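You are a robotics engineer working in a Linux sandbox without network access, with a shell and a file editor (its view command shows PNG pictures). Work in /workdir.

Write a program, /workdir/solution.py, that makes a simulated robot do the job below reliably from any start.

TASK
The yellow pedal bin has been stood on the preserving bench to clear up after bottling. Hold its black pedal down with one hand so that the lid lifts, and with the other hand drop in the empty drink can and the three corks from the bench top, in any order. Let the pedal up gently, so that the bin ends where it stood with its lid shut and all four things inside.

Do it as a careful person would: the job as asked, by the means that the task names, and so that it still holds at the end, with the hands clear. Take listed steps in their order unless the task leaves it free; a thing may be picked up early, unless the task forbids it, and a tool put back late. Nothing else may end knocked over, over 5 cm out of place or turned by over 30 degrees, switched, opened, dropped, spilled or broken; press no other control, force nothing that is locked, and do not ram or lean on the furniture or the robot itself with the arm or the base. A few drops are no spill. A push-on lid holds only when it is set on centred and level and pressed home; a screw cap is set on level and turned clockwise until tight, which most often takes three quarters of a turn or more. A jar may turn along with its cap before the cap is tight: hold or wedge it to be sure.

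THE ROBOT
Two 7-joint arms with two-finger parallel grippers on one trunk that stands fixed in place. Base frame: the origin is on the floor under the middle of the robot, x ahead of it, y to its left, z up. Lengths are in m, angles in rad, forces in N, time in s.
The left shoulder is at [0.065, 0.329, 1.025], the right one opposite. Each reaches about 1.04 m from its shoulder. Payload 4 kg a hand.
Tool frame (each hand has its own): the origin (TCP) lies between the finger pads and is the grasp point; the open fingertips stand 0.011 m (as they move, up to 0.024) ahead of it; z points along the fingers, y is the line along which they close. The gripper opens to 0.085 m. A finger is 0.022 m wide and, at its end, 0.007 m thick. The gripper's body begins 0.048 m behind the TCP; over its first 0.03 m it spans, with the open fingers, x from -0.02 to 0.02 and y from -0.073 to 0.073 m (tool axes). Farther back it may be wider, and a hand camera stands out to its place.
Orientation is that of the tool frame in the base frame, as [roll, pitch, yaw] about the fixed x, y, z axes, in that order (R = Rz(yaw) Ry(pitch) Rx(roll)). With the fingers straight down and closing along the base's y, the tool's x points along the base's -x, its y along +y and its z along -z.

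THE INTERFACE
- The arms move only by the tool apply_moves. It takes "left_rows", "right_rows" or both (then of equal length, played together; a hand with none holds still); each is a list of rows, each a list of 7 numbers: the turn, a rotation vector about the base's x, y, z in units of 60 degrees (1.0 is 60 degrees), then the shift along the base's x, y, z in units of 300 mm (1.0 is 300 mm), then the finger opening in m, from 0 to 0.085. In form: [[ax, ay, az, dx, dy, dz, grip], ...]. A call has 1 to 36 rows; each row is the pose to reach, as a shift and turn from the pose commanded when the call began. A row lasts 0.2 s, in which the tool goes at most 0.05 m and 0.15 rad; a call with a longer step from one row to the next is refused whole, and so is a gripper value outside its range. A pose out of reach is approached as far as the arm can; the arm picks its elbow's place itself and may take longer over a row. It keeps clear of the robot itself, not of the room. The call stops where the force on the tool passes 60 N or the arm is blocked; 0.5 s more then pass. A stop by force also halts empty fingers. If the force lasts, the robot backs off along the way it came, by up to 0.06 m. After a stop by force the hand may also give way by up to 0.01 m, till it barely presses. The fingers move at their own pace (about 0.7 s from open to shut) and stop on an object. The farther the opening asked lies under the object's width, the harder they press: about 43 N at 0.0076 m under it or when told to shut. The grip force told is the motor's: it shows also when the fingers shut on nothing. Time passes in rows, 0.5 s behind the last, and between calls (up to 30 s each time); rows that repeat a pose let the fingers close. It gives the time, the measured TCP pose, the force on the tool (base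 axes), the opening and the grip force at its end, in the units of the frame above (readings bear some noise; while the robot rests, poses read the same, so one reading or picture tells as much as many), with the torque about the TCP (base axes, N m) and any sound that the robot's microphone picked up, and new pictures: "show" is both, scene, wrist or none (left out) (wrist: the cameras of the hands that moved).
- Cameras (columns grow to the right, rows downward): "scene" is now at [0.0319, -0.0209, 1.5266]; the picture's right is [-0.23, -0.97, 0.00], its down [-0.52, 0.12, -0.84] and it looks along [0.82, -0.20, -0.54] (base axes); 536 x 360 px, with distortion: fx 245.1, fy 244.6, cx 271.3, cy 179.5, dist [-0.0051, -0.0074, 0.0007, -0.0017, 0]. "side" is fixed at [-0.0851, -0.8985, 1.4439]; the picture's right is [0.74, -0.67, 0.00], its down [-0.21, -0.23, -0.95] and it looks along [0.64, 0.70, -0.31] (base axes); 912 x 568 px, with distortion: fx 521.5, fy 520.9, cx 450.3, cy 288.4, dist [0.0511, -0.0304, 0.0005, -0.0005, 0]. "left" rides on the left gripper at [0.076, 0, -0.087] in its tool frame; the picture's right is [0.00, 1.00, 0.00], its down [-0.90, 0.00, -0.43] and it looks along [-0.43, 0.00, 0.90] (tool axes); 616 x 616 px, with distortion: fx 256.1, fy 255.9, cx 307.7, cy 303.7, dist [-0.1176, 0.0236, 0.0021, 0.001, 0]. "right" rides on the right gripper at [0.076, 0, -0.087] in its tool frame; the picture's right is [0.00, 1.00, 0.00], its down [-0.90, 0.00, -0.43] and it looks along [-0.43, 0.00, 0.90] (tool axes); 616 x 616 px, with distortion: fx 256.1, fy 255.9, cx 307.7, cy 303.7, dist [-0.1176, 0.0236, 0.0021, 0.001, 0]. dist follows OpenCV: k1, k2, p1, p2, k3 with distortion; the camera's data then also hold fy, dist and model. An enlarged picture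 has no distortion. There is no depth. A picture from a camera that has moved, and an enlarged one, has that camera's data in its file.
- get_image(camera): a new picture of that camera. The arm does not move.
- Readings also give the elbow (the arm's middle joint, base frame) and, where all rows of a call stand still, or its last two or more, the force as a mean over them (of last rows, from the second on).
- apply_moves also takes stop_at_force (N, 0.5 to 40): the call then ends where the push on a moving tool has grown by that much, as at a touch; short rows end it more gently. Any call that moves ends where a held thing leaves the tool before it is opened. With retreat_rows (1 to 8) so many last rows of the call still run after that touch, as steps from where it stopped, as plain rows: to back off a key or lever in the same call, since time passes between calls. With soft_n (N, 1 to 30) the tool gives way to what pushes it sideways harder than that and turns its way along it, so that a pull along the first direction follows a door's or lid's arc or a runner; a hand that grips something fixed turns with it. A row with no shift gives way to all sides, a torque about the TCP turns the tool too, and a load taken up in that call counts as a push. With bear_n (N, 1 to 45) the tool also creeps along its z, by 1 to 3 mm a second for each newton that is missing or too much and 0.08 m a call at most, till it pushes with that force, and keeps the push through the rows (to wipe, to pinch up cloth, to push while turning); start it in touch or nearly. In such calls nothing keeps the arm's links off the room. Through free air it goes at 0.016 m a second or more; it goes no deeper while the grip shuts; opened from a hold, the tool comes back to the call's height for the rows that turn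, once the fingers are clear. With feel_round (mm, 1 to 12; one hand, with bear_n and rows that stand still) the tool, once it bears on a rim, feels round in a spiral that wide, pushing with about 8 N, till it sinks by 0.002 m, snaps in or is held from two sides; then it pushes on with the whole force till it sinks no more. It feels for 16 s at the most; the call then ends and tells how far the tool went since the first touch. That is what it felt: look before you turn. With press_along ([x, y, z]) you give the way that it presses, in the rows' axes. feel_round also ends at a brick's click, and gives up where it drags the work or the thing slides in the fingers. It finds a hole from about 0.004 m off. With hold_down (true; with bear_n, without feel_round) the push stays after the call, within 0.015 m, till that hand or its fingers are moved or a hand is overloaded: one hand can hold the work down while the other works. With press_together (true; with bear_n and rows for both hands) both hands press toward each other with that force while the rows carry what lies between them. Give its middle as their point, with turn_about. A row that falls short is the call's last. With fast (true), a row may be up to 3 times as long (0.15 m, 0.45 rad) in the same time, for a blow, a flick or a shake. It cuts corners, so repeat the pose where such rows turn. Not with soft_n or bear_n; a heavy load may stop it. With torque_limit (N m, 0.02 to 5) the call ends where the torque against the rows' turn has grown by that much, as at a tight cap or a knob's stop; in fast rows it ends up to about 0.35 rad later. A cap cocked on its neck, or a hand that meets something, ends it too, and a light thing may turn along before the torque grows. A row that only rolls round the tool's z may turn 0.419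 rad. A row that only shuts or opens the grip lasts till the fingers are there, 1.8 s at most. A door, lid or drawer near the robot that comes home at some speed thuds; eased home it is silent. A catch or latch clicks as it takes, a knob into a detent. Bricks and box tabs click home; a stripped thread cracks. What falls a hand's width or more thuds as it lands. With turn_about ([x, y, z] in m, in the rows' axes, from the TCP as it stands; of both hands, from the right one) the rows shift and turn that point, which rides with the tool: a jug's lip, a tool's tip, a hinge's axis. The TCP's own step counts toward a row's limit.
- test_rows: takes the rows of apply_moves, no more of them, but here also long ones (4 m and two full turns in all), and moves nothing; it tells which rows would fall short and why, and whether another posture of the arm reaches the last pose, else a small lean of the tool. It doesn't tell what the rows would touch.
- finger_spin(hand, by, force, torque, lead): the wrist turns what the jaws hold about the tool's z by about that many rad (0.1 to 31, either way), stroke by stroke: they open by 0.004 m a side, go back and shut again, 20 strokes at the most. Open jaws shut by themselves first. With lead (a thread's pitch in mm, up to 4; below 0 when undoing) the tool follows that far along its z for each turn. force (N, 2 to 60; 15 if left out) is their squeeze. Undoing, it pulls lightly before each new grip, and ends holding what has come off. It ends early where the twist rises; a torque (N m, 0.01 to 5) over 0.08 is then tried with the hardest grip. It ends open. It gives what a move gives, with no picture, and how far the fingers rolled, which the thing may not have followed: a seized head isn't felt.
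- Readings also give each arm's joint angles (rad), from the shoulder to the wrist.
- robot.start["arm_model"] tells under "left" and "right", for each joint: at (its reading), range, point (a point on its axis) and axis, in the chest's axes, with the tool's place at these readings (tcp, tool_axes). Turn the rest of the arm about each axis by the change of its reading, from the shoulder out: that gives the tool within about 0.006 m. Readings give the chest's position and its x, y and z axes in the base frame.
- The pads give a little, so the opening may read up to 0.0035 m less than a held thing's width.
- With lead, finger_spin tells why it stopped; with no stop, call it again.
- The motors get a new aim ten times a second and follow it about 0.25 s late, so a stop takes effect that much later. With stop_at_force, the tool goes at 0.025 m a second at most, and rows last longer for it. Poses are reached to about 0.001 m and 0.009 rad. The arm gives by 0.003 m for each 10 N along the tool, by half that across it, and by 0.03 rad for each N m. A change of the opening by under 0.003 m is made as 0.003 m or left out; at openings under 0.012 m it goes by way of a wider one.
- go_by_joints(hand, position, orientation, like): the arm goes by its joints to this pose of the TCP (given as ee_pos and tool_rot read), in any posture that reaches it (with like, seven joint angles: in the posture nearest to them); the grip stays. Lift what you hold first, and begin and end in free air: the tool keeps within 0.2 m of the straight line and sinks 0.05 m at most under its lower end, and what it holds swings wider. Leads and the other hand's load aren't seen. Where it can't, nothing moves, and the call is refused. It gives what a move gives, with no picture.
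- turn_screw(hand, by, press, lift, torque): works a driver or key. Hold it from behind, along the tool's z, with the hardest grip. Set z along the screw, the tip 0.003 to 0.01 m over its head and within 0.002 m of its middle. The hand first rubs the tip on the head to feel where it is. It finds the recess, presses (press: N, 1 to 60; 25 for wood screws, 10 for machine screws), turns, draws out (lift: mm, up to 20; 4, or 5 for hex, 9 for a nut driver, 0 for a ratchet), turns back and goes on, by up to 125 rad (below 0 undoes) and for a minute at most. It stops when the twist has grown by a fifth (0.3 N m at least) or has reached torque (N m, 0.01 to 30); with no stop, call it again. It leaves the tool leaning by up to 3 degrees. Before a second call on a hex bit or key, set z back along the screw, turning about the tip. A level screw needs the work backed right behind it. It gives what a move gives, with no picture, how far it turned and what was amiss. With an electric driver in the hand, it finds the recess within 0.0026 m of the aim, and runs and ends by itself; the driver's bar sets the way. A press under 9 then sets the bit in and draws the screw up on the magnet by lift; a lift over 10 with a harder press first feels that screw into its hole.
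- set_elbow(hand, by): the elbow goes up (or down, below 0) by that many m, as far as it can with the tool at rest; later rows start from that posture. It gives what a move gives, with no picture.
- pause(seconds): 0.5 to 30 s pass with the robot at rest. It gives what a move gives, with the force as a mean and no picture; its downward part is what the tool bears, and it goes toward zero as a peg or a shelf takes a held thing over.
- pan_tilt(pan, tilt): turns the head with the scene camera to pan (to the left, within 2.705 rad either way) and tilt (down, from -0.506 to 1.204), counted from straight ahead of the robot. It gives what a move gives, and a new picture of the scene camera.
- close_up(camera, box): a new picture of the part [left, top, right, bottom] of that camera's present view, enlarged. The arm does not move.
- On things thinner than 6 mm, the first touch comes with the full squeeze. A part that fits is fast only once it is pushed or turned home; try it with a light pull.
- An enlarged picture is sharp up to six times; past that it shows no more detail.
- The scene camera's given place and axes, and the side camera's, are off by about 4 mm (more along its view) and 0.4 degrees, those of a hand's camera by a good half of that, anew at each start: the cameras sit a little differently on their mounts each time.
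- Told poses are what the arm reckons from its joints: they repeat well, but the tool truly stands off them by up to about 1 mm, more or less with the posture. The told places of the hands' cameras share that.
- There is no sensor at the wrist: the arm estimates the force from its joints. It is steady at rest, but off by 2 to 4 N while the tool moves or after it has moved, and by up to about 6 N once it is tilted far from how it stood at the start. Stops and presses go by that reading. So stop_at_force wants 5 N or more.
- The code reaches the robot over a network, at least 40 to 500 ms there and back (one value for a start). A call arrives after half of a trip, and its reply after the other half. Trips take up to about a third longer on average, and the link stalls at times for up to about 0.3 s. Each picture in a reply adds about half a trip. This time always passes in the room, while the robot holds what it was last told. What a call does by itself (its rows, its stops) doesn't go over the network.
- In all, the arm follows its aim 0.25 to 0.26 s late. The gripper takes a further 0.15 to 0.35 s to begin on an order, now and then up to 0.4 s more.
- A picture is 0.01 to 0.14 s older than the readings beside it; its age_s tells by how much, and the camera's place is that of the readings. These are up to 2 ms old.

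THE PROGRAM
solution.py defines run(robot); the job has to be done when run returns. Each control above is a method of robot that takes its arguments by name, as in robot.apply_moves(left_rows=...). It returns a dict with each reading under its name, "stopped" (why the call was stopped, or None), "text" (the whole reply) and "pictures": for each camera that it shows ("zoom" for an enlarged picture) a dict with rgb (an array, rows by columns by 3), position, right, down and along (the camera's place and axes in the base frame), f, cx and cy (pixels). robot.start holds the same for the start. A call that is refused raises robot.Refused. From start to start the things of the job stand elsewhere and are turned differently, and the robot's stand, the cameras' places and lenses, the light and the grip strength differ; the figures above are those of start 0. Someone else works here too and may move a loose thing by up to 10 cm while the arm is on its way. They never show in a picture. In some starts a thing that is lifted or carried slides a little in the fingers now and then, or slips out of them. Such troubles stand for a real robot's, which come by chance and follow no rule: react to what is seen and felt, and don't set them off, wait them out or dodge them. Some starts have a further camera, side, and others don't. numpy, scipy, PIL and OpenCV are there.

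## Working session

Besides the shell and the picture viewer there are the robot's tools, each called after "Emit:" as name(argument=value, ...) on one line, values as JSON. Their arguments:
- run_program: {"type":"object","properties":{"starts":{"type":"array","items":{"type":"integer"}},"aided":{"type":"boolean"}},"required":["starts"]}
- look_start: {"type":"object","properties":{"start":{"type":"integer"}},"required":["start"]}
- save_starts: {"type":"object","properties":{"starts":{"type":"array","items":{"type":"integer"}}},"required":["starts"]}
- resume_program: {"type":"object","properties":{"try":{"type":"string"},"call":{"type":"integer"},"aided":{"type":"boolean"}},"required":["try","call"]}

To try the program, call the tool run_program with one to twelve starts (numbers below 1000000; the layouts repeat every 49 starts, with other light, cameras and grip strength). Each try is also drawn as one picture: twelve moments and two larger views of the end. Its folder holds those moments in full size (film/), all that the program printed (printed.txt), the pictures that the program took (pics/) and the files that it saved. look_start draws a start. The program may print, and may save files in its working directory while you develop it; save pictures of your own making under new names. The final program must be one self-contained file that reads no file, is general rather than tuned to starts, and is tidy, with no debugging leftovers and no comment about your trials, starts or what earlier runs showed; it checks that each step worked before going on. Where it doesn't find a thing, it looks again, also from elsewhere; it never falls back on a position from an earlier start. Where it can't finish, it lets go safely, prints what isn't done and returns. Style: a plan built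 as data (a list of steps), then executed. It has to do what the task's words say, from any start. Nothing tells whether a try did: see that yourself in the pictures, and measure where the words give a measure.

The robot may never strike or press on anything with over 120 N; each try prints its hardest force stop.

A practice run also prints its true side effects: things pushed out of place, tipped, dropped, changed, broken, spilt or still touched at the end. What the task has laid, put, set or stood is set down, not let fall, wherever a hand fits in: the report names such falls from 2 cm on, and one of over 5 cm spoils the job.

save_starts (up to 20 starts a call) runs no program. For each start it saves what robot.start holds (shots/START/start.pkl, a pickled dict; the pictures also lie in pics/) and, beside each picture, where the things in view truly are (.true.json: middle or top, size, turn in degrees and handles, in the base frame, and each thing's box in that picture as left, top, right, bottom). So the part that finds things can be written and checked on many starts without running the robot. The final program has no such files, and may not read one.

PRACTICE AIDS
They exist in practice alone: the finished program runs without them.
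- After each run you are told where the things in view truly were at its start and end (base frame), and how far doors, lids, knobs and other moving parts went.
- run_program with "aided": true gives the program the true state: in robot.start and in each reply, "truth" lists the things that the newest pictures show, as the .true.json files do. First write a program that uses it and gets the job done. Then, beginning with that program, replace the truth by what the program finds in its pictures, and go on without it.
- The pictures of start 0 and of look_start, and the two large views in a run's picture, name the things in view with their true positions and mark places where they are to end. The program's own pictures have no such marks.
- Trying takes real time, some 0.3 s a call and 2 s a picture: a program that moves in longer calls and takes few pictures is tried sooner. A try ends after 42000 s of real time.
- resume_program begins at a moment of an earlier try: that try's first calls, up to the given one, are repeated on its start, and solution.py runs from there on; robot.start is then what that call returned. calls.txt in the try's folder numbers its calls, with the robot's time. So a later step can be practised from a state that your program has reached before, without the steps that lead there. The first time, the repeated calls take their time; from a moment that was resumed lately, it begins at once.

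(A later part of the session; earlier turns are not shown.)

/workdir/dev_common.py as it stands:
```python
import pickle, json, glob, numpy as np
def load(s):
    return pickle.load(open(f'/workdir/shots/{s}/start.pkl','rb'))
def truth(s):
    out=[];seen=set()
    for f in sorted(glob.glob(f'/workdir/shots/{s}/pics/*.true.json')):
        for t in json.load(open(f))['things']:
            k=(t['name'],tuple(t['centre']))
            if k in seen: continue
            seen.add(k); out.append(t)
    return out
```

```bash
cd /workdir; cat src/p7*.py; sed -n 1,290p src/p8*.py
```

```text
# ---------------------------------------------------------------- the robot

FREE, NEAR = 0.025, 0.012  # metres per row
HEAD_TILT = 0.66
BENCH_TILES = [[u, v, u + 180, v + 120] for v in (65, 178) for u in (0, 178, 356)]


class Body:
    """Moves the robot in terms of poses, and keeps its latest readings."""

    def __init__(self, robot):
        self.robot, self.state = robot, dict(robot.start)
        self.arms = {side: Arm(robot.start, side) for side in SIDES}
        self.angles = {}
        self.opening = {side: FULL_OPEN for side in SIDES}
        self.head_shift = np.zeros(3)  # what is known of the error in the head camera's place

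    def call(self, control, **arguments):
        try:
            reply = getattr(self.robot, control)(**arguments)
        except self.robot.Refused as refusal:
            raise Trouble(f"{control} was refused: {refusal}") from refusal
        self.state.update(reply)
        return reply

    def read(self, side, name):
        return np.array(self.state[f"{side}_{name}"], float)

    def place(self, side):
        return self.read(side, "ee_pos")

    def pose(self, side):
        return np.r_[self.place(side), self.angles[side]]

    def balls(self, side):
        return self.arms[side].balls_at(self.read(side, "joint angles"), float(self.read(side, "finger_gap")))

    def holds(self, side):
        return self.read(side, "grip_force") > 3.0 and self.read(side, "finger_gap") > 0.012

    def play(self, shifts, turns=None, **options):
        """Plays rows of shifts and turns from the pose commanded last. Tells whether they were cut short."""
        rows = {}
        for side, shift in shifts.items():
            turn = turns[side] if turns else np.zeros_like(shift)
            grip = np.full(len(shift), self.opening[side])
            rows[f"{side}_rows"] = np.c_[turn / (np.pi / 3), shift / 0.3, grip].tolist()
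        return bool(self.call("apply_moves", **rows, **options)["stopped"])

    def nudge(self, shifts, step, **options):
        """Shifts one hand or both from where they are commanded to be, also when they press on something."""
        count = int(max(np.linalg.norm(shift) for shift in shifts.values()) / step) + 1
        shares = np.linspace(0, 1, count + 1)[1:, None]
        return self.play({side: shares * shift for side, shift in shifts.items()}, **options)

    def grip(self, side, opening):
        if opening != self.opening[side]:
            self.opening[side] = opening
            self.play({side: np.zeros((2, 3))})

    def reckon(self, side, way):
        """Notes how far along some poses a hand has got. Tells whether that is to their end."""
        now = Rotation.from_euler("xyz", self.read(side, "tool_rot"))
        misses = (np.linalg.norm(way[:, :3] - self.place(side), axis=1)
                  + 0.1 * (Rotation.from_matrix(frames(way)) * now.inv()).magnitude())
        arrived = misses[-1] < 0.012 and not self.state["stopped"]
        self.angles[side] = way[-1 if arrived else misses.argmin(), 3:]
        return arrived

    def glide(self, side, goal, step, **options):
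        """Moves a hand a short way in a straight line. Tells whether it got there."""
        start, now = self.pose(side), Rotation.from_euler("xyz", self.read(side, "tool_rot"))
        count = max(np.linalg.norm(goal[:3] - start[:3]) / step, np.linalg.norm(goal[3:] - start[3:]) / 5.0)
        way = between(start, goal, int(count) + 2)
        turns = (Rotation.from_matrix(frames(way[1:])) * now.inv()).as_rotvec()
        self.play({side: way[1:, :3] - start[:3]}, {side: turns}, **options)
        return self.reckon(side, way)

    def take_posture(self, side, pose):
        """Goes to a pose by the joints, into the posture in which the arm is worked."""
        self.call("go_by_joints", hand=side, position=pose[:3].tolist(), orientation=roll_pitch_yaw(frames(pose)),
                  like=self.arms[side].posture(pose).tolist())

    def hop(self, side, goal):
        """Goes to a pose by the joints, or in a straight line if that is refused. Tells whether it got there."""
        way = between(self.pose(side), goal, 20)
        try:
            self.take_posture(side, goal)
        except Trouble:
            return self.glide(side, goal, FREE)
        return self.reckon(side, way)

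    def all_balls(self):
        return np.concatenate([self.balls(side) for side in SIDES])

    def hand_view(self, side, from_near=True):
        picture = self.call("get_image", camera=side)["pictures"][side]
        balls = self.all_balls()
        beside_camera = np.linalg.norm(balls[:, :3] - picture["position"], axis=1) < balls[:, 3] + 0.03
        return View(picture, balls[~beside_camera], on_hand=from_near)

    def head_view(self, pan, boxes=(), around=None):
        """A view of the head camera, made sharp in some boxes or around a solid."""
        picture = self.call("pan_tilt", pan=float(np.radians(pan)), tilt=HEAD_TILT)["pictures"]["scene"]
        picture = {**picture, "position": picture["position"] + self.head_shift}
        if around is not None:
            uv = View(picture, NO_LOAD).project(around.corners())
            boxes = [np.clip([uv.min(0) - 4, uv.max(0) + 4], 0, picture["rgb"].shape[1::-1]).astype(int).ravel().tolist()]
        zooms = [self.call("close_up", camera="scene", box=box)["pictures"]["zoom"] for box in boxes]
        return View(mosaic(picture, zooms) if zooms else picture, self.all_balls())


# ---------------------------------------------------------------- the steps

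TRIES, ROUNDS = 3, 6
TURN_TOLERANCE, PLACE_TOLERANCE = 4.0, 0.01
NOTICEABLE = 2.5  # tolerances
WALL_SQUEEZE, STROKE_LAG = 0.026, 2.0  # what the arms give across a stroke in m, and along it in degrees
PEDAL_FORCE_LIMIT = 45.0


class Slipped(Trouble):
    """A thing has left the fingers."""


@dataclass
class Hold:
    """A thing in a hand, the pose in which it was taken, and its spheres in the tool frame."""
    thing: Thing
    grasp: np.ndarray
    load: np.ndarray


@dataclass
class Press:
    """A hand on the pedal, its heights at both ends of the travel, and the force that it reads at the bottom."""
    side: str
    top: float
    bottom: float
    force: float


class Job:
    """The steps of the job, and what is known of its state."""

    def __init__(self, robot):
        self.body, self.room = Body(robot), Room()
        self.parks = {}
        self.to_do = dict(WANTED)
        self.held = {}                                   # what each hand holds
        self.home = None                                 # the bin as it stood
        self.touches = []                                # what has been done to it
        self.touches_seen = 0                            # how many of them its last measure takes in
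        self.pressed = None                              # the press on the pedal
        self.setbacks = []                               # places at which a thing could not be handled
        self.failed_grasps = []

    # Getting about.

    def space(self, side, solids=None, without=()):
        solids = self.room.solids(without) if solids is None else solids
        return Space(self.body.arms[side], solids, self.body.balls(OTHER[side]))

    def checked(self, side, arrived):
        """Passes on whether a hand has arrived, after seeing to the pedal and to what the hand holds."""
        self.keep_pedal_down()
        if side in self.held and not self.body.holds(side):
            raise Slipped(f"a {self.held.pop(side).thing.kind} has slipped out of the fingers")
        return arrived

    def glide(self, side, pose, **options):
        return self.checked(side, self.body.glide(side, pose, NEAR, **options))

    def go(self, side, pose, without=()):
        """Takes a hand, with what it holds, to a pose by a clear way."""
        body, hold = self.body, self.held.get(side)
        load, without = (hold.load, [hold.thing]) if hold else (NO_LOAD, without)
        space, opening = self.space(side, without=without), body.opening[side]
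        start = body.pose(side)
        for goal in space.route(start, pose, opening, load, self.room.bench):
            while travel(start, goal) > 0.002:
                start = space.hop(body.read(side, "joint angles"), start, goal, opening, load)
                if not self.checked(side, body.hop(side, start)):
                    raise Trouble(f"the {side} arm did not get to where it was sent")

    def park(self, *sides):
        """Draws hands in to their shoulders, unless they hold something or are on the pedal."""
        for side in sides or SIDES:
            if side not in self.held and not (self.pressed and self.pressed.side == side):
                self.go(side, self.parks[side])

    def get_ready(self):
        """Draws both hands in, out of the head camera's way and with the elbows up, and finds the bin."""
        body = self.body
        bin_ = find_bin([View(body.state["pictures"]["scene"], body.all_balls())])
        ahead = heading_of(bin_.xy) if bin_ else np.degrees(body.state["head pan, tilt"][0])
        for side in SIDES:
            heading = ahead + 55.0 * OUTWARD[side]
            place = at_height(body.arms[side].shoulder, 1.14) + 0.26 * level(heading)
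            self.parks[side] = np.r_[place, heading, 90.0, 0.0]
        body.nudge({side: self.parks[side][:3] - body.place(side) for side in SIDES}, 0.035)
        for side in SIDES:
            body.take_posture(side, self.parks[side])
            body.angles[side] = self.parks[side][3:]
        for pan in ahead + np.array([0.0, -30.0, 30.0]):
            view = body.head_view(pan)
            self.room.bin = find_bin([view])
            self.room.bench = self.room.bin and find_bench(view, self.room.bin)
            if self.room.bench:
                self.home = replace(self.room.bin)
                return
        raise Trouble("the bin is not to be seen on the bench")

    # Looking.

    def turned(self):
        return self.room.bin.yaw - self.home.yaw

    def displaced(self):
        return self.room.bin.xy - self.home.xy

    def missing(self):
        return sum(self.to_do.values()) - len(self.room.things)

    def note_bin(self, views, doubt, sweep=0.0):
        """Measures the bin again, maybe after a stroke. If someone else has moved it, that is its place from now on."""
        old = self.room.bin
        new = find_bin(views, old, old.yaw + np.arange(min(sweep, 0) - doubt, max(sweep, 0) + doubt, 2.0))
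        if new is None:
            raise Trouble("the bin is not to be seen")
        new.yaw, new.lid = old.yaw + wrap(new.yaw - old.yaw), old.lid
        if not self.touches or self.touches_seen == len(self.touches) and apart(new.xy, old.xy) > 0.03:
            self.home = replace(new, xy=new.xy - self.displaced(), yaw=new.yaw - self.turned())
        self.room.bin, self.touches_seen = new, len(self.touches)

    def correct_head(self, view, found):
        """Shifts all that the head camera has placed by its error, as a hand camera shows it."""
        room = self.room
        errors = [new.xy - old.xy for new in sorted(found, key=lambda thing: apart(thing.xy, view.origin))
                  for old in room.things if old.rough and old.kind == new.kind and new.lying is old.lying is None
                  and apart(new.xy, old.xy) < 0.028]
        for error in errors[:1]:
            trace("head error", error)
            self.body.head_shift[:2] += error
            for solid in room.crock + room.crusher + room.clutter + room.cruet:
                solid.centre[:2] += error
            for thing in [room.bin, self.home, *room.things]:
                thing.xy = thing.xy + error * thing.rough
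            room.bench = room.bench.shifted(error)

    def note_things(self, view):
        """Brings the things that a view shows up to date, and returns them."""
        found, shown = find_things(view, self.room), []
        if view.on_hand:
            self.correct_head(view, found)
        for kind, count in self.to_do.items():
            known, new = ([thing for thing in things if thing.kind == kind] for things in (self.room.things, found))
            gaps = np.array([[apart(a.xy, b.xy) for b in new] for a in known]).reshape(len(known), len(new))
            pairs = {j: known[i] for i, j in zip(*linear_sum_assignment(np.sqrt(gaps)))
                     if gaps[i, j] < 0.15 or len(known) >= count and not view.on_hand}
            for j, thing in enumerate(new):
                if j in pairs:
                    pairs[j].xy, pairs[j].lying, pairs[j].rough = thing.xy, thing.lying, thing.rough
                    shown.append(pairs[j])
                elif len(known) < count:
                    known.append(thing)
                    self.room.things.append(thing)
                    shown.append(thing)
        return shown

    def survey(self):
        """Finds everything on the bench, looking again from elsewhere for what is missing."""
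        body, room = self.body, self.room
        view = body.head_view(room.bench.heading + 3.0, BENCH_TILES)
        self.note_bin([view], 180.0)
        room.bench = find_bench(view, room.bin) or room.bench
        room.crock = room.crock or find_crock([view], room, 0.3)
        room.crusher = find_crusher(view, room) or room.crusher
        room.clutter, room.things = [], []
        kinds = [thing.kind for thing in find_things(view, room)]
        self.to_do = {kind: max(count, kinds.count(kind)) for kind, count in self.to_do.items()}
        self.note_things(view)
        room.clutter = find_clutter(view, room)
        room.cruet = find_cruet(view, room) or room.cruet
        for side in SIDES:
            if not (room.crock and room.crusher and room.cruet):
                self.overlook(side, view)
        room.crock = room.crock or find_crock([view], room, 0.05)
        for pan in (25.0, -25.0):
            if self.missing():
                self.note_things(body.head_view(room.bench.heading + pan, BENCH_TILES))
        for side in SIDES:
            self.search(side)

    def overlook(self, side, head_view):
        """Looks over the bench with a hand camera, from high up, for what is hidden from the head."""
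        body, room, bench = self.body, self.room, self.room.bench
        unknown = Box((0, 0), bench.heading, (bench.front + 0.15, 3), (-3, 3), (0, BIN_RIM_Z))
        spot = bench.point(bench.front + 0.25, bench.local(body.arms[side].shoulder)[1]) + 0.1 * UP
        space = self.space(side, room.solids() + [unknown])
        pose = choose_look(space, spot, body.opening[side], (0.36, 0.42, 0.48), 40.0)
        if not pose:
            return
        self.go(side, pose.poses[0])
        view = body.hand_view(side, from_near=False)
        bin_ = find_bin([view], room.bin)
        if bin_ and apart(bin_.xy, room.bin.xy) < 0.028:
            view.origin[:2] += room.bin.xy - bin_.xy
        room.crock = room.crock or find_crock([head_view, view], room, 0.05)
        room.crusher = room.crusher or find_crusher(view, room)
        room.clutter += find_clutter(view, room)
        room.cruet = room.cruet or find_cruet(view, room)
        self.park(side)

    def search(self, side):
        """Passes a hand camera over the bench as long as something is missing."""
        bench = self.room.bench
        middle = bench.local(self.body.arms[side].shoulder)[1]
        for depth, along in grid((0.1, 0.38), (0.0, 0.25, -0.25, 0.5)):
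            spot = bench.point(bench.front + depth, middle + along * OUTWARD[side])
            if self.missing() and bench.inset(spot) > 0:
                self.look_at(side, spot)
        self.park(side)

    def look_at(self, side, spot, without=()):
        """Returns the things that a hand camera sees around a spot, if it can be brought there."""
        pose = choose_look(self.space(side), spot, self.body.opening[side])
        if not pose:
            return []
        self.go(side, pose.poses[0], without)
        return self.note_things(self.body.hand_view(side))

    def find_again(self, side, thing):
        """Looks for a thing that is not where it was thought to be."""
        body, room = self.body, self.room
        if thing in self.look_at(side, at_height(thing.xy, BENCH_Z), [thing]):
            return
        self.park(side)
        if thing not in self.note_things(body.head_view(room.bench.heading + 3.0, BENCH_TILES)):
            room.things.remove(thing)
            raise Trouble(f"a {thing.kind} is not to be seen")

    def look_at_bin(self, sides, sweep=0.0):
        bin_ = self.room.bin
        views = [self.body.head_view(heading_of(bin_.xy), around=post(bin_.xy, 0.2, BIN_TOP_Z))]
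        self.note_bin(views + [self.body.hand_view(side) for side in sides], 16.0, sweep)

    def lid_is_up(self):
        """What the head camera shows of the lid; if it is hidden, whether the pedal is down."""
        bin_ = self.room.bin
        seen = mouth_shows(self.body.head_view(heading_of(bin_.xy)), bin_)
        if seen is None and self.pressed:
            return abs(self.body.place(self.pressed.side)[2] - self.pressed.bottom) < 0.008
        return bool(seen)

    # Handling things.

    def choose_grasp(self, side, thing, place):
        space = self.space(side, without=[thing])
        options, costs = grasp_options(space, thing)
        if place is not None:
            costs = costs + set_down_costs(space, replace(thing, xy=place), options)
        for failed in self.failed_grasps:
            costs = costs + 3.0 * ramp(travel(options[:, 3], failed), 0.13, 0.03)
        choice = cheapest(options, costs + 1.5 * travel(options[:, 0], self.body.pose(side)))
        if not choice:
            raise Trouble(f"the {side} hand cannot get at a {thing.kind}")
        return choice.poses

    def line_up(self, side, thing, place):
        """Brings the open fingers in line with a thing, as seen from there. Returns the grasp's poses."""
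        for _ in range(2 * TRIES):
            poses, thought = self.choose_grasp(side, thing, place), replace(thing)
            self.body.grip(side, opening_for(thing))
            self.go(side, poses[0])
            if thing not in self.note_things(self.body.hand_view(side)):
                self.find_again(side, thing)
            elif thing.is_like(thought):
                poses = shifted(poses, at_height(thing.xy - thought.xy, 0.0))
                gaps = self.space(side, without=[thing]).clearance(poses, opening_for(thing), low=True)[0]
                if gaps.min() > 0 or gaps.min() > TIGHT and apart(thing.xy, thought.xy) < 0.003:
                    return poses
        raise Trouble(f"the {side} hand could not be lined up with a {thing.kind}")

    def pick_up(self, side, thing, place):
        """Takes a thing off the bench, in a way that allows setting it down at a place, if one is given."""
        body = self.body
        for _ in range(TRIES):
            look, high, _, grasp, lift = self.line_up(side, thing, place)
            if self.glide(side, high) and self.glide(side, grasp, stop_at_force=12):
                body.grip(side, 2 * SIZES[thing.kind][0] - SQUEEZE[thing.kind])
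                if body.holds(side):
                    self.held[side] = Hold(thing, grasp, load_of(thing, grasp))
                    self.glide(side, lift)
                    return
            self.failed_grasps.append(grasp)
            body.grip(side, opening_for(thing))
            self.glide(side, look)
        raise Trouble(f"a {thing.kind} could not be picked up")
```

```bash
cd /workdir; sed -n 290,570p src/p8*.py; cat dev/wrap.py
```

```text
    def release(self, side):
        self.body.grip(side, opening_for(self.held.pop(side).thing))

    def set_down(self, side, place):
        """Sets the thing in a hand down at a place, as it stood."""
        body, hold = self.body, self.held[side]
        options, costs = grasp_options(self.space(side, without=[hold.thing]), replace(hold.thing, xy=place))
        costs = costs + ((options[:, 0, 3] - hold.grasp[3]) / 120) ** 2
        choice = cheapest(options, np.where(np.abs(options[:, 0, 4] - hold.grasp[4]) < 4, costs, np.inf))
        if not choice:
            raise Trouble(f"there is no room to set a {hold.thing.kind} down")
        look, _, _, rest, lift = choice.poses
        self.go(side, lift)
        self.glide(side, shifted(rest, 0.02 * UP))
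        self.glide(side, rest, stop_at_force=6)
        self.release(side)
        hold.thing.xy, hold.thing.rough = place, False
        self.glide(side, look)
        if hold.thing not in self.note_things(body.hand_view(side)):
            self.find_again(side, hold.thing)

    def let_fall(self, side):
        """Carries the thing in a hand over the open bin and lets go of it."""
        hold = self.held[side]
        drop = choose_drop(self.space(side, without=[hold.thing]), self.room.bin, hold.load, opening_for(hold.thing))
        if not drop:
            raise Trouble(f"the {side} hand cannot get over the bin")
        self.go(side, drop.poses[0])
        if not self.lid_is_up():
            raise Trouble("the lid has come down")
        self.go(side, drop.poses[1])
        self.release(side)
        if self.body.holds(side):
            raise Trouble(f"a {hold.thing.kind} does not leave the fingers")
        self.room.things.remove(hold.thing)
        self.to_do[hold.thing.kind] -= 1
        self.glide(side, drop.poses[0])

    def fetch(self, side, thing, place=None):
        """Takes a thing to a place, or else into the bin, and goes after it if it slips."""
        for _ in range(TRIES):
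            try:
                self.pick_up(side, thing, place)
                return self.let_fall(side) if place is None else self.set_down(side, place)
            except Slipped as slip:
                print(slip)
            thing.xy, thing.rough = self.body.place(side)[:2], False
            over_mouth = self.room.bin.lid and apart(thing.xy, self.room.bin.xy) < BIN_RADIUS + 0.03
            self.body.grip(side, opening_for(thing))
            try:
                self.find_again(side, thing)
            except Trouble:
                if not over_mouth or thing in self.room.things:
                    raise
                self.to_do[thing.kind] -= 1
                return None
        raise Trouble(f"a {thing.kind} keeps slipping")

    def put_back(self):
        """Sets down what the hands still hold, where it was taken or else at a free place."""
        for side, hold in list(self.held.items()):
            free = self.room.free_places(hold.thing, self.room.solids([hold.thing]))
            for place in [hold.thing.xy] + [place for place, _ in free[:20]]:
                try:
                    return self.set_down(side, place)
                except Trouble:
                    if side not in self.held:
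                        raise
            raise Trouble(f"a {hold.thing.kind} could not be set down")

    def move_over(self, side, thing, place):
        self.park(OTHER[side])
        try:
            self.fetch(side, thing, place)
        except Trouble:
            self.setbacks.append(thing.xy)
            raise

    def drop_in(self, side, thing):
        """Drops a thing into the open bin. One that cannot be fetched now is left for the next round."""
        try:
            self.fetch(side, thing)
        except Trouble as trouble:
            if side in self.held:
                raise
            print(f"a {thing.kind} is left for later: {trouble}")
            self.setbacks.append(thing.xy)

    # Handling the bin.

    def bin_error(self, turn=0.0, shift=0.0):
        """By how many tolerances the bin misses being turned and shifted so far from how it stood."""
        return max(abs(turn - self.turned()) / TURN_TOLERANCE, np.linalg.norm(shift - self.displaced()) / PLACE_TOLERANCE)

    def move_bin(self, turn, shift):
        """Turns and shifts the bin, stroke by stroke between two fingertips, for as long as that gains something."""
        body, room = self.body, self.room
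        errors = [np.inf] * TRIES + [self.bin_error(turn, shift)]
        while 1 < errors[-1] and min(errors[-TRIES:]) < min(errors[:-TRIES]) - 0.3:
            to_go, thought = turn - self.turned(), room.bin.xy
            spaces = {side: Space(body.arms[side], room.surroundings() + room.bin.swept(), NO_LOAD) for side in SIDES}
            stroke = choose_stroke(spaces, room.bin, to_go + np.clip(to_go, -STROKE_LAG, STROKE_LAG))
            if not stroke:
                break
            grips, sweep = stroke
            for side in SIDES:
                body.grip(side, 0.0)
                self.go(side, wall_poses(room.bin.xy, grips[side], WALL_CLEAR))
            if room.bin.rough:
                self.look_at_bin(SIDES)
            if apart(room.bin.xy, thought) < 0.02 and self.bin_error(turn, shift) > 1:
                self.stroke(grips, sweep, np.clip(1.2 * (shift - self.displaced()), -0.025, 0.025))
                self.look_at_bin(SIDES, sweep)
            errors.append(self.bin_error(turn, shift))
            trace("stroke", round(sweep), [g.round(2).tolist() for g in grips.values()], "turned", round(self.turned(), 1), "off", self.displaced())
        self.park()
        if errors[-1] > NOTICEABLE:
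            raise Trouble("the bin could not be moved")

    def stroke(self, grips, sweep, shift):
        """Takes the bin between the fingertips, carries them round it and along a shift, and lets go."""
        body, xy = self.body, self.room.bin.xy

        def tips(distance, share):
            return np.array([wall_poses(xy + share * shift, grips[side], distance, share * sweep)[:3]
                             for side in SIDES])

        def move_tips(places, step):
            body.nudge({side: place - body.place(side) for side, place in zip(SIDES, places)}, step)

        # The squeeze goes across each arm, the way in which it is soft.
        squeeze = {side: WALL_SQUEEZE * level(body.arms[side].bearing(xy) - 90 * OUTWARD[side]) for side in SIDES}
        arc = [tips(WALL_TOUCH, share) - tips(WALL_TOUCH, 0) for share in np.linspace(0, 1, int(abs(sweep) / 2.5) + 6)]
        self.touches.append("stroke")
        move_tips(tips(WALL_TOUCH, 0), 0.006)
        body.nudge(squeeze, 0.004)
        trace("squeeze", [body.read(side, "wrist_force") for side in SIDES])
        body.play(dict(zip(SIDES, np.stack(arc[1:], 1))))
        trace("arc", [body.read(side, "wrist_force") for side in SIDES])
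        body.nudge({side: -shift for side, shift in squeeze.items()}, 0.006)
        move_tips(tips(WALL_CLEAR, 1), 0.008)

    def restore_bin(self):
        """Puts the bin back as it stood, if it has been moved on purpose or by a press on its pedal."""
        if not self.held and ("stroke" in self.touches or self.bin_error() > NOTICEABLE):
            self.move_bin(0.0, np.zeros(2))

    def press_pedal(self, side):
        """Presses the pedal to the end of its travel, where the hand stays."""
        body, room = self.body, self.room
        self.park(OTHER[side])
        for _ in range(TRIES):
            thought = room.bin.pedal_spot()
            press = choose_press(self.space(side, room.surroundings() + room.bin.solids(pedal=False)), room.bin, side)
            if not press:
                raise Trouble(f"the {side} hand cannot get at the pedal")
            body.grip(side, 0.0)
            self.go(side, press.poses[0])
            self.look_at_bin([side])
            _, over, on, _ = shifted(press.poses, room.bin.pedal_spot() - thought)
            if apart(room.bin.pedal_spot(), thought) < 0.02 and self.glide(side, over):
                self.bear_down(side, on[2])
                if self.lid_is_up():
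                    return
                self.ease_pedal_up()
        raise Trouble("the lid does not lift")

    def bear_down(self, side, top):
        """Lowers a hand in small steps, from over the pedal's expected top until the pedal gives no more."""
        body = self.body
        unloaded, touched = body.read(side, "wrist_force")[2], False
        self.touches.append("press")
        for _ in range(20):
            before = body.place(side)[2]
            stopped = body.nudge({side: -0.005 * UP}, 0.0017)
            now, force = body.place(side)[2], body.read(side, "wrist_force")[2] - unloaded
            trace("press", now, top, body.read(side, "wrist_force"))
            stalled = before - now < 0.0015
            if stalled and not touched and now > top - 0.008:
                top, touched = now, True
            if stalled and now < top - 0.008 or stopped or force > PEDAL_FORCE_LIMIT or now < top - PEDAL_TRAVEL - 0.008:
                break
        share = np.clip((top - now) / PEDAL_TRAVEL, 0.1, 1.0)
        if share < 0.9:  # the lid has met the wall, and is not to be pushed against it
            body.nudge({side: 0.003 * UP}, 0.0017)
        self.pressed = Press(side, min(top, now + PEDAL_TRAVEL), now, body.read(side, "wrist_force")[2])
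        self.room.bin.lid = share * LID_OPEN

    def keep_pedal_down(self):
        """Presses again if the push on the pedal has let up, as it does whenever a move is stopped."""
        body, press = self.body, self.pressed
        for _ in range(8 if press else 0):
            height, force = body.place(press.side)[2] - press.bottom, body.read(press.side, "wrist_force")[2]
            if height < -0.006 or height < 0.002 and force > press.force - 6.0:
                return
            body.nudge({press.side: -0.004 * UP}, 0.0017)
            trace("again", height, force)

    def ease_pedal_up(self):
        """Lets the pedal up, very slowly as the lid settles, and takes the hand off it."""
        if not self.pressed:
            return
        body, side = self.body, self.pressed.side
        for _ in range(40):
            to_go = self.pressed.top - body.place(side)[2]
            if to_go < -0.003:
                break
            body.nudge({side: 0.0028 * UP}, 0.0006 if to_go > 0.008 else 0.00008)
            trace("ease", to_go, body.read(side, "wrist_force"))
        self.pressed, self.room.bin.lid = None, 0.0
        clear = shifted(body.pose(side), 0.01 * UP)
        self.glide(side, clear)
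        self.glide(side, backed(clear, 0.08))

    def check_lid_shut(self):
        self.room.bin.lid = LID_OPEN * self.lid_is_up()
        if self.room.bin.lid:
            raise Trouble("the lid has not shut")

    def shortfalls(self):
        """What is not done."""
        lines = [f"{count} {kind}(s) not known to be in the bin" for kind, count in self.to_do.items() if count]
        if self.room.bin and self.room.bin.lid:
            lines.append("the lid is not shut")
        if self.touches and self.bin_error() > NOTICEABLE:
            lines.append("the bin does not stand as it stood")
        return lines


# ---------------------------------------------------------------- the plan

def build_plan(job):
    """The steps that get the things that lie about into the bin."""
    approach = Planner(job.room, job.body.arms, job.parks, job.setbacks).best(job.turned(), "stroke" not in job.touches)
    trace(approach)
    if not approach.things:
        return []
    return ([(job.move_over, *move) for move in approach.moves]
            + [(job.move_bin, job.turned() + approach.turn, job.displaced() + approach.shift)] * approach.moves_bin()
            + [(job.press_pedal, approach.pedal_hand)]
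            + [(job.drop_in, OTHER[approach.pedal_hand], thing) for thing in approach.things])


def letting_go(job):
    """The steps that end a round, however far it got."""
    return [(job.put_back,), (job.park,), (job.ease_pedal_up,), (job.park,), (job.check_lid_shut,)]


def execute(plan, regardless=False):
    """Runs steps in order, as a rule only up to one that fails. Tells whether all of them worked."""
    worked = True
    for step, *arguments in plan:
        try:
            trace("step", step.__name__, arguments, step.__self__.body.state["time"])
            step(*arguments)
        except Trouble as trouble:
            print(f"{step.__name__}: {trouble}")
            worked = False
            if not regardless:
                break
    return worked


def run(robot):
    job = Job(robot)
    if execute([(job.get_ready,), (job.survey,)]):
        for _ in range(ROUNDS):
            plan = build_plan(job)
            if not plan:
                break
            execute(plan)
            execute(letting_go(job), regardless=True)
            if job.held or not execute([(job.survey,)]):
                break
        execute([(job.restore_bin,), (job.park,)], regardless=True)
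    print("; ".join(f"Not done: {line}" for line in job.shortfalls()) or "Done.")


import pickle as _pickle, traceback as _tb, time as _time
_run = run
def trace(*a):
    with open('trace.txt', 'a') as f: print(*a, file=f)
class _Rec:
    def __init__(s, r): s._r, s.start, s.Refused, s.log = r, r.start, r.Refused, []
    def __getattr__(s, name):
        def f(**kw):
            try: out = getattr(s._r, name)(**kw)
            except s._r.Refused as e:
                s.log.append((name, kw, str(e))); raise
            s.log.append((name, kw, out))
            heard = [l for l in out.get('text', '').splitlines() if 'heard' in l]
            if out.get('stopped') or heard: trace('   [', len(s.log), name, out.get('time'), out.get('stopped'), heard, ']')
            return out
        return f
def run(robot):
    np.set_printoptions(precision=3, suppress=True, linewidth=200)
    rec = _Rec(robot); t0 = _time.time(); c0 = _time.process_time()
    try: _run(rec)
    except Exception: print(_tb.format_exc())
    print('real', round(_time.time() - t0), 'cpu', round(_time.process_time() - c0), 'calls', len(rec.log))
    _pickle.dump((dict(robot.start), rec.log), open('log.pkl', 'wb'))
```

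```bash
cd /workdir/dev; ls; cat replay.py; cat data.py
```

```text
cam.py
collect.py
data.py
exp1.py
exp2.py
exp3.py
explib.py
kin.py
logs.py
meas.py
mkviews.py
replay.py
rooms.py
routes_019_start19.pkl
routes_023_start66.pkl
show.py
t_19.py
t_a.py
t_col.py
t_crock.py
t_crock2.py
t_cru.py
t_cru2.py
t_cru3.py
t_dbg.py
t_dls.py
t_elbow.py
t_hand.py
t_head.py
t_ik.py
t_lid.py
t_lid2.py
t_over.py
t_plan.py
t_ring.py
t_ring2.py
t_st.py
t_st2.py
t_start.py
t_sv.py
t_v.py
t_v1.py
t_wall.py
t_yaw.py
views.pkl
wrap.py
"""Replays a logged run against the solution.py stored in its folder (or the current src)."""
from logs import *
class Diverged(BaseException): pass
class Refused(Exception): pass
class Fake:
    Refused=Refused
    def __init__(s,d,upto=None): s.start,s.log=calls(d); s.i=0; s.upto=upto
    def __getattr__(s,name):
        def f(**kw):
            if s.i>=len(s.log) or s.upto and s.i>=s.upto: raise Diverged(f'end at {s.i}')
            n,k,o=s.log[s.i]
            if n!=name: raise Diverged(f'call {s.i+1}: {name} vs {n}')
            s.i+=1
            if isinstance(o,str): raise Refused(o)
            return o
        return f
def module(d):
    M=types.ModuleType('M'); sys.modules['M']=M
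    txt=open(f'/workdir/runs/{d}/solution.py').read(); txt=txt[:txt.index('import pickle as _pickle')]
    exec(compile(txt,'old.py','exec'),M.__dict__); M.trace=lambda *a:None
    return M
def convert(x,M):
    """the same objects as instances of the current classes"""
    if isinstance(x,(list,tuple)): return type(x)(convert(y,M) for y in x)
    if isinstance(x,dict): return {k:convert(v,M) for k,v in x.items()}
    if type(x).__module__=='M' :
        y=object.__new__(getattr(S,type(x).__name__)); y.__dict__.update(convert(x.__dict__,M)); return y
    return x
def failed_routes(d):
    M=module(d); out=[]; orig=M.Space.route; fake=Fake(d)
    def route(self,*a):
        try: r=orig(self,*a); out.append((fake.i,True,convert(self,M),convert(a,M))); return r
        except M.Trouble: out.append((fake.i,False,convert(self,M),convert(a,M))); raise
    M.Space.route=route
    try: M.run(fake)
    except Diverged as e: print(e)
    return out
if __name__=='__main__':
    for d in sys.argv[1:]:
        R=failed_routes(d); pickle.dump(R,open(f'routes_{d}.pkl','wb')); print(d,len(R),[(i,a[0],a[1]) for i,ok,s,a in R if not ok])
import pickle,sys,glob,re,importlib.util,time
sys.path.insert(0,'/workdir')
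import numpy as np, cv2
np.set_printoptions(precision=3,suppress=True,linewidth=200)
import types
S=types.ModuleType('S'); sys.modules['S']=S
exec(compile(''.join(open(f).read() for f in sorted(glob.glob('/workdir/src/p*.py'))),'all.py','exec'),S.__dict__)
S.trace=print
from dev_common import load,truth
def balls(start,rd,skip=None):
    out=[]
    for h in S.SIDES:
        b=S.Arm(start,h).balls_at(rd[h+'_joint angles'],rd[h+'_finger_gap'])
        out.append(b[:0] if h==skip else b)
    return np.concatenate(out)
def sets():
    for f in sorted(glob.glob('/workdir/runs/009_start22/saved.pkl')+glob.glob('/workdir/runs/010_*/saved.pkl'),key=lambda f:int(re.findall(r'start(\d+)',f)[0])):
        s=int(re.findall(r'start(\d+)',f)[0]); D=pickle.load(open(f,'rb'))
        yield s,D,{'arm_model':D['model'],'chest position':[0,0,1.025]}
def view(D,st,k):
    h=k[1:] if k[1:] in S.SIDES else None
    return S.View(D[k][0],balls(st,D[k][2],h),on_hand=bool(h))
def tbin(T):
    b=[t for t in T if t['name']=='yellow recycling bin'][0]; return S.Bin(np.array(b['centre'][:2]),S.wrap(b['yaw']-90))
def head(D,st):
    return S.View(S.mosaic(D['over'][0],[D[k][0] for k in D if k[0]=='t' and k[1].isdigit()]),balls(st,D['over'][2]))
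```

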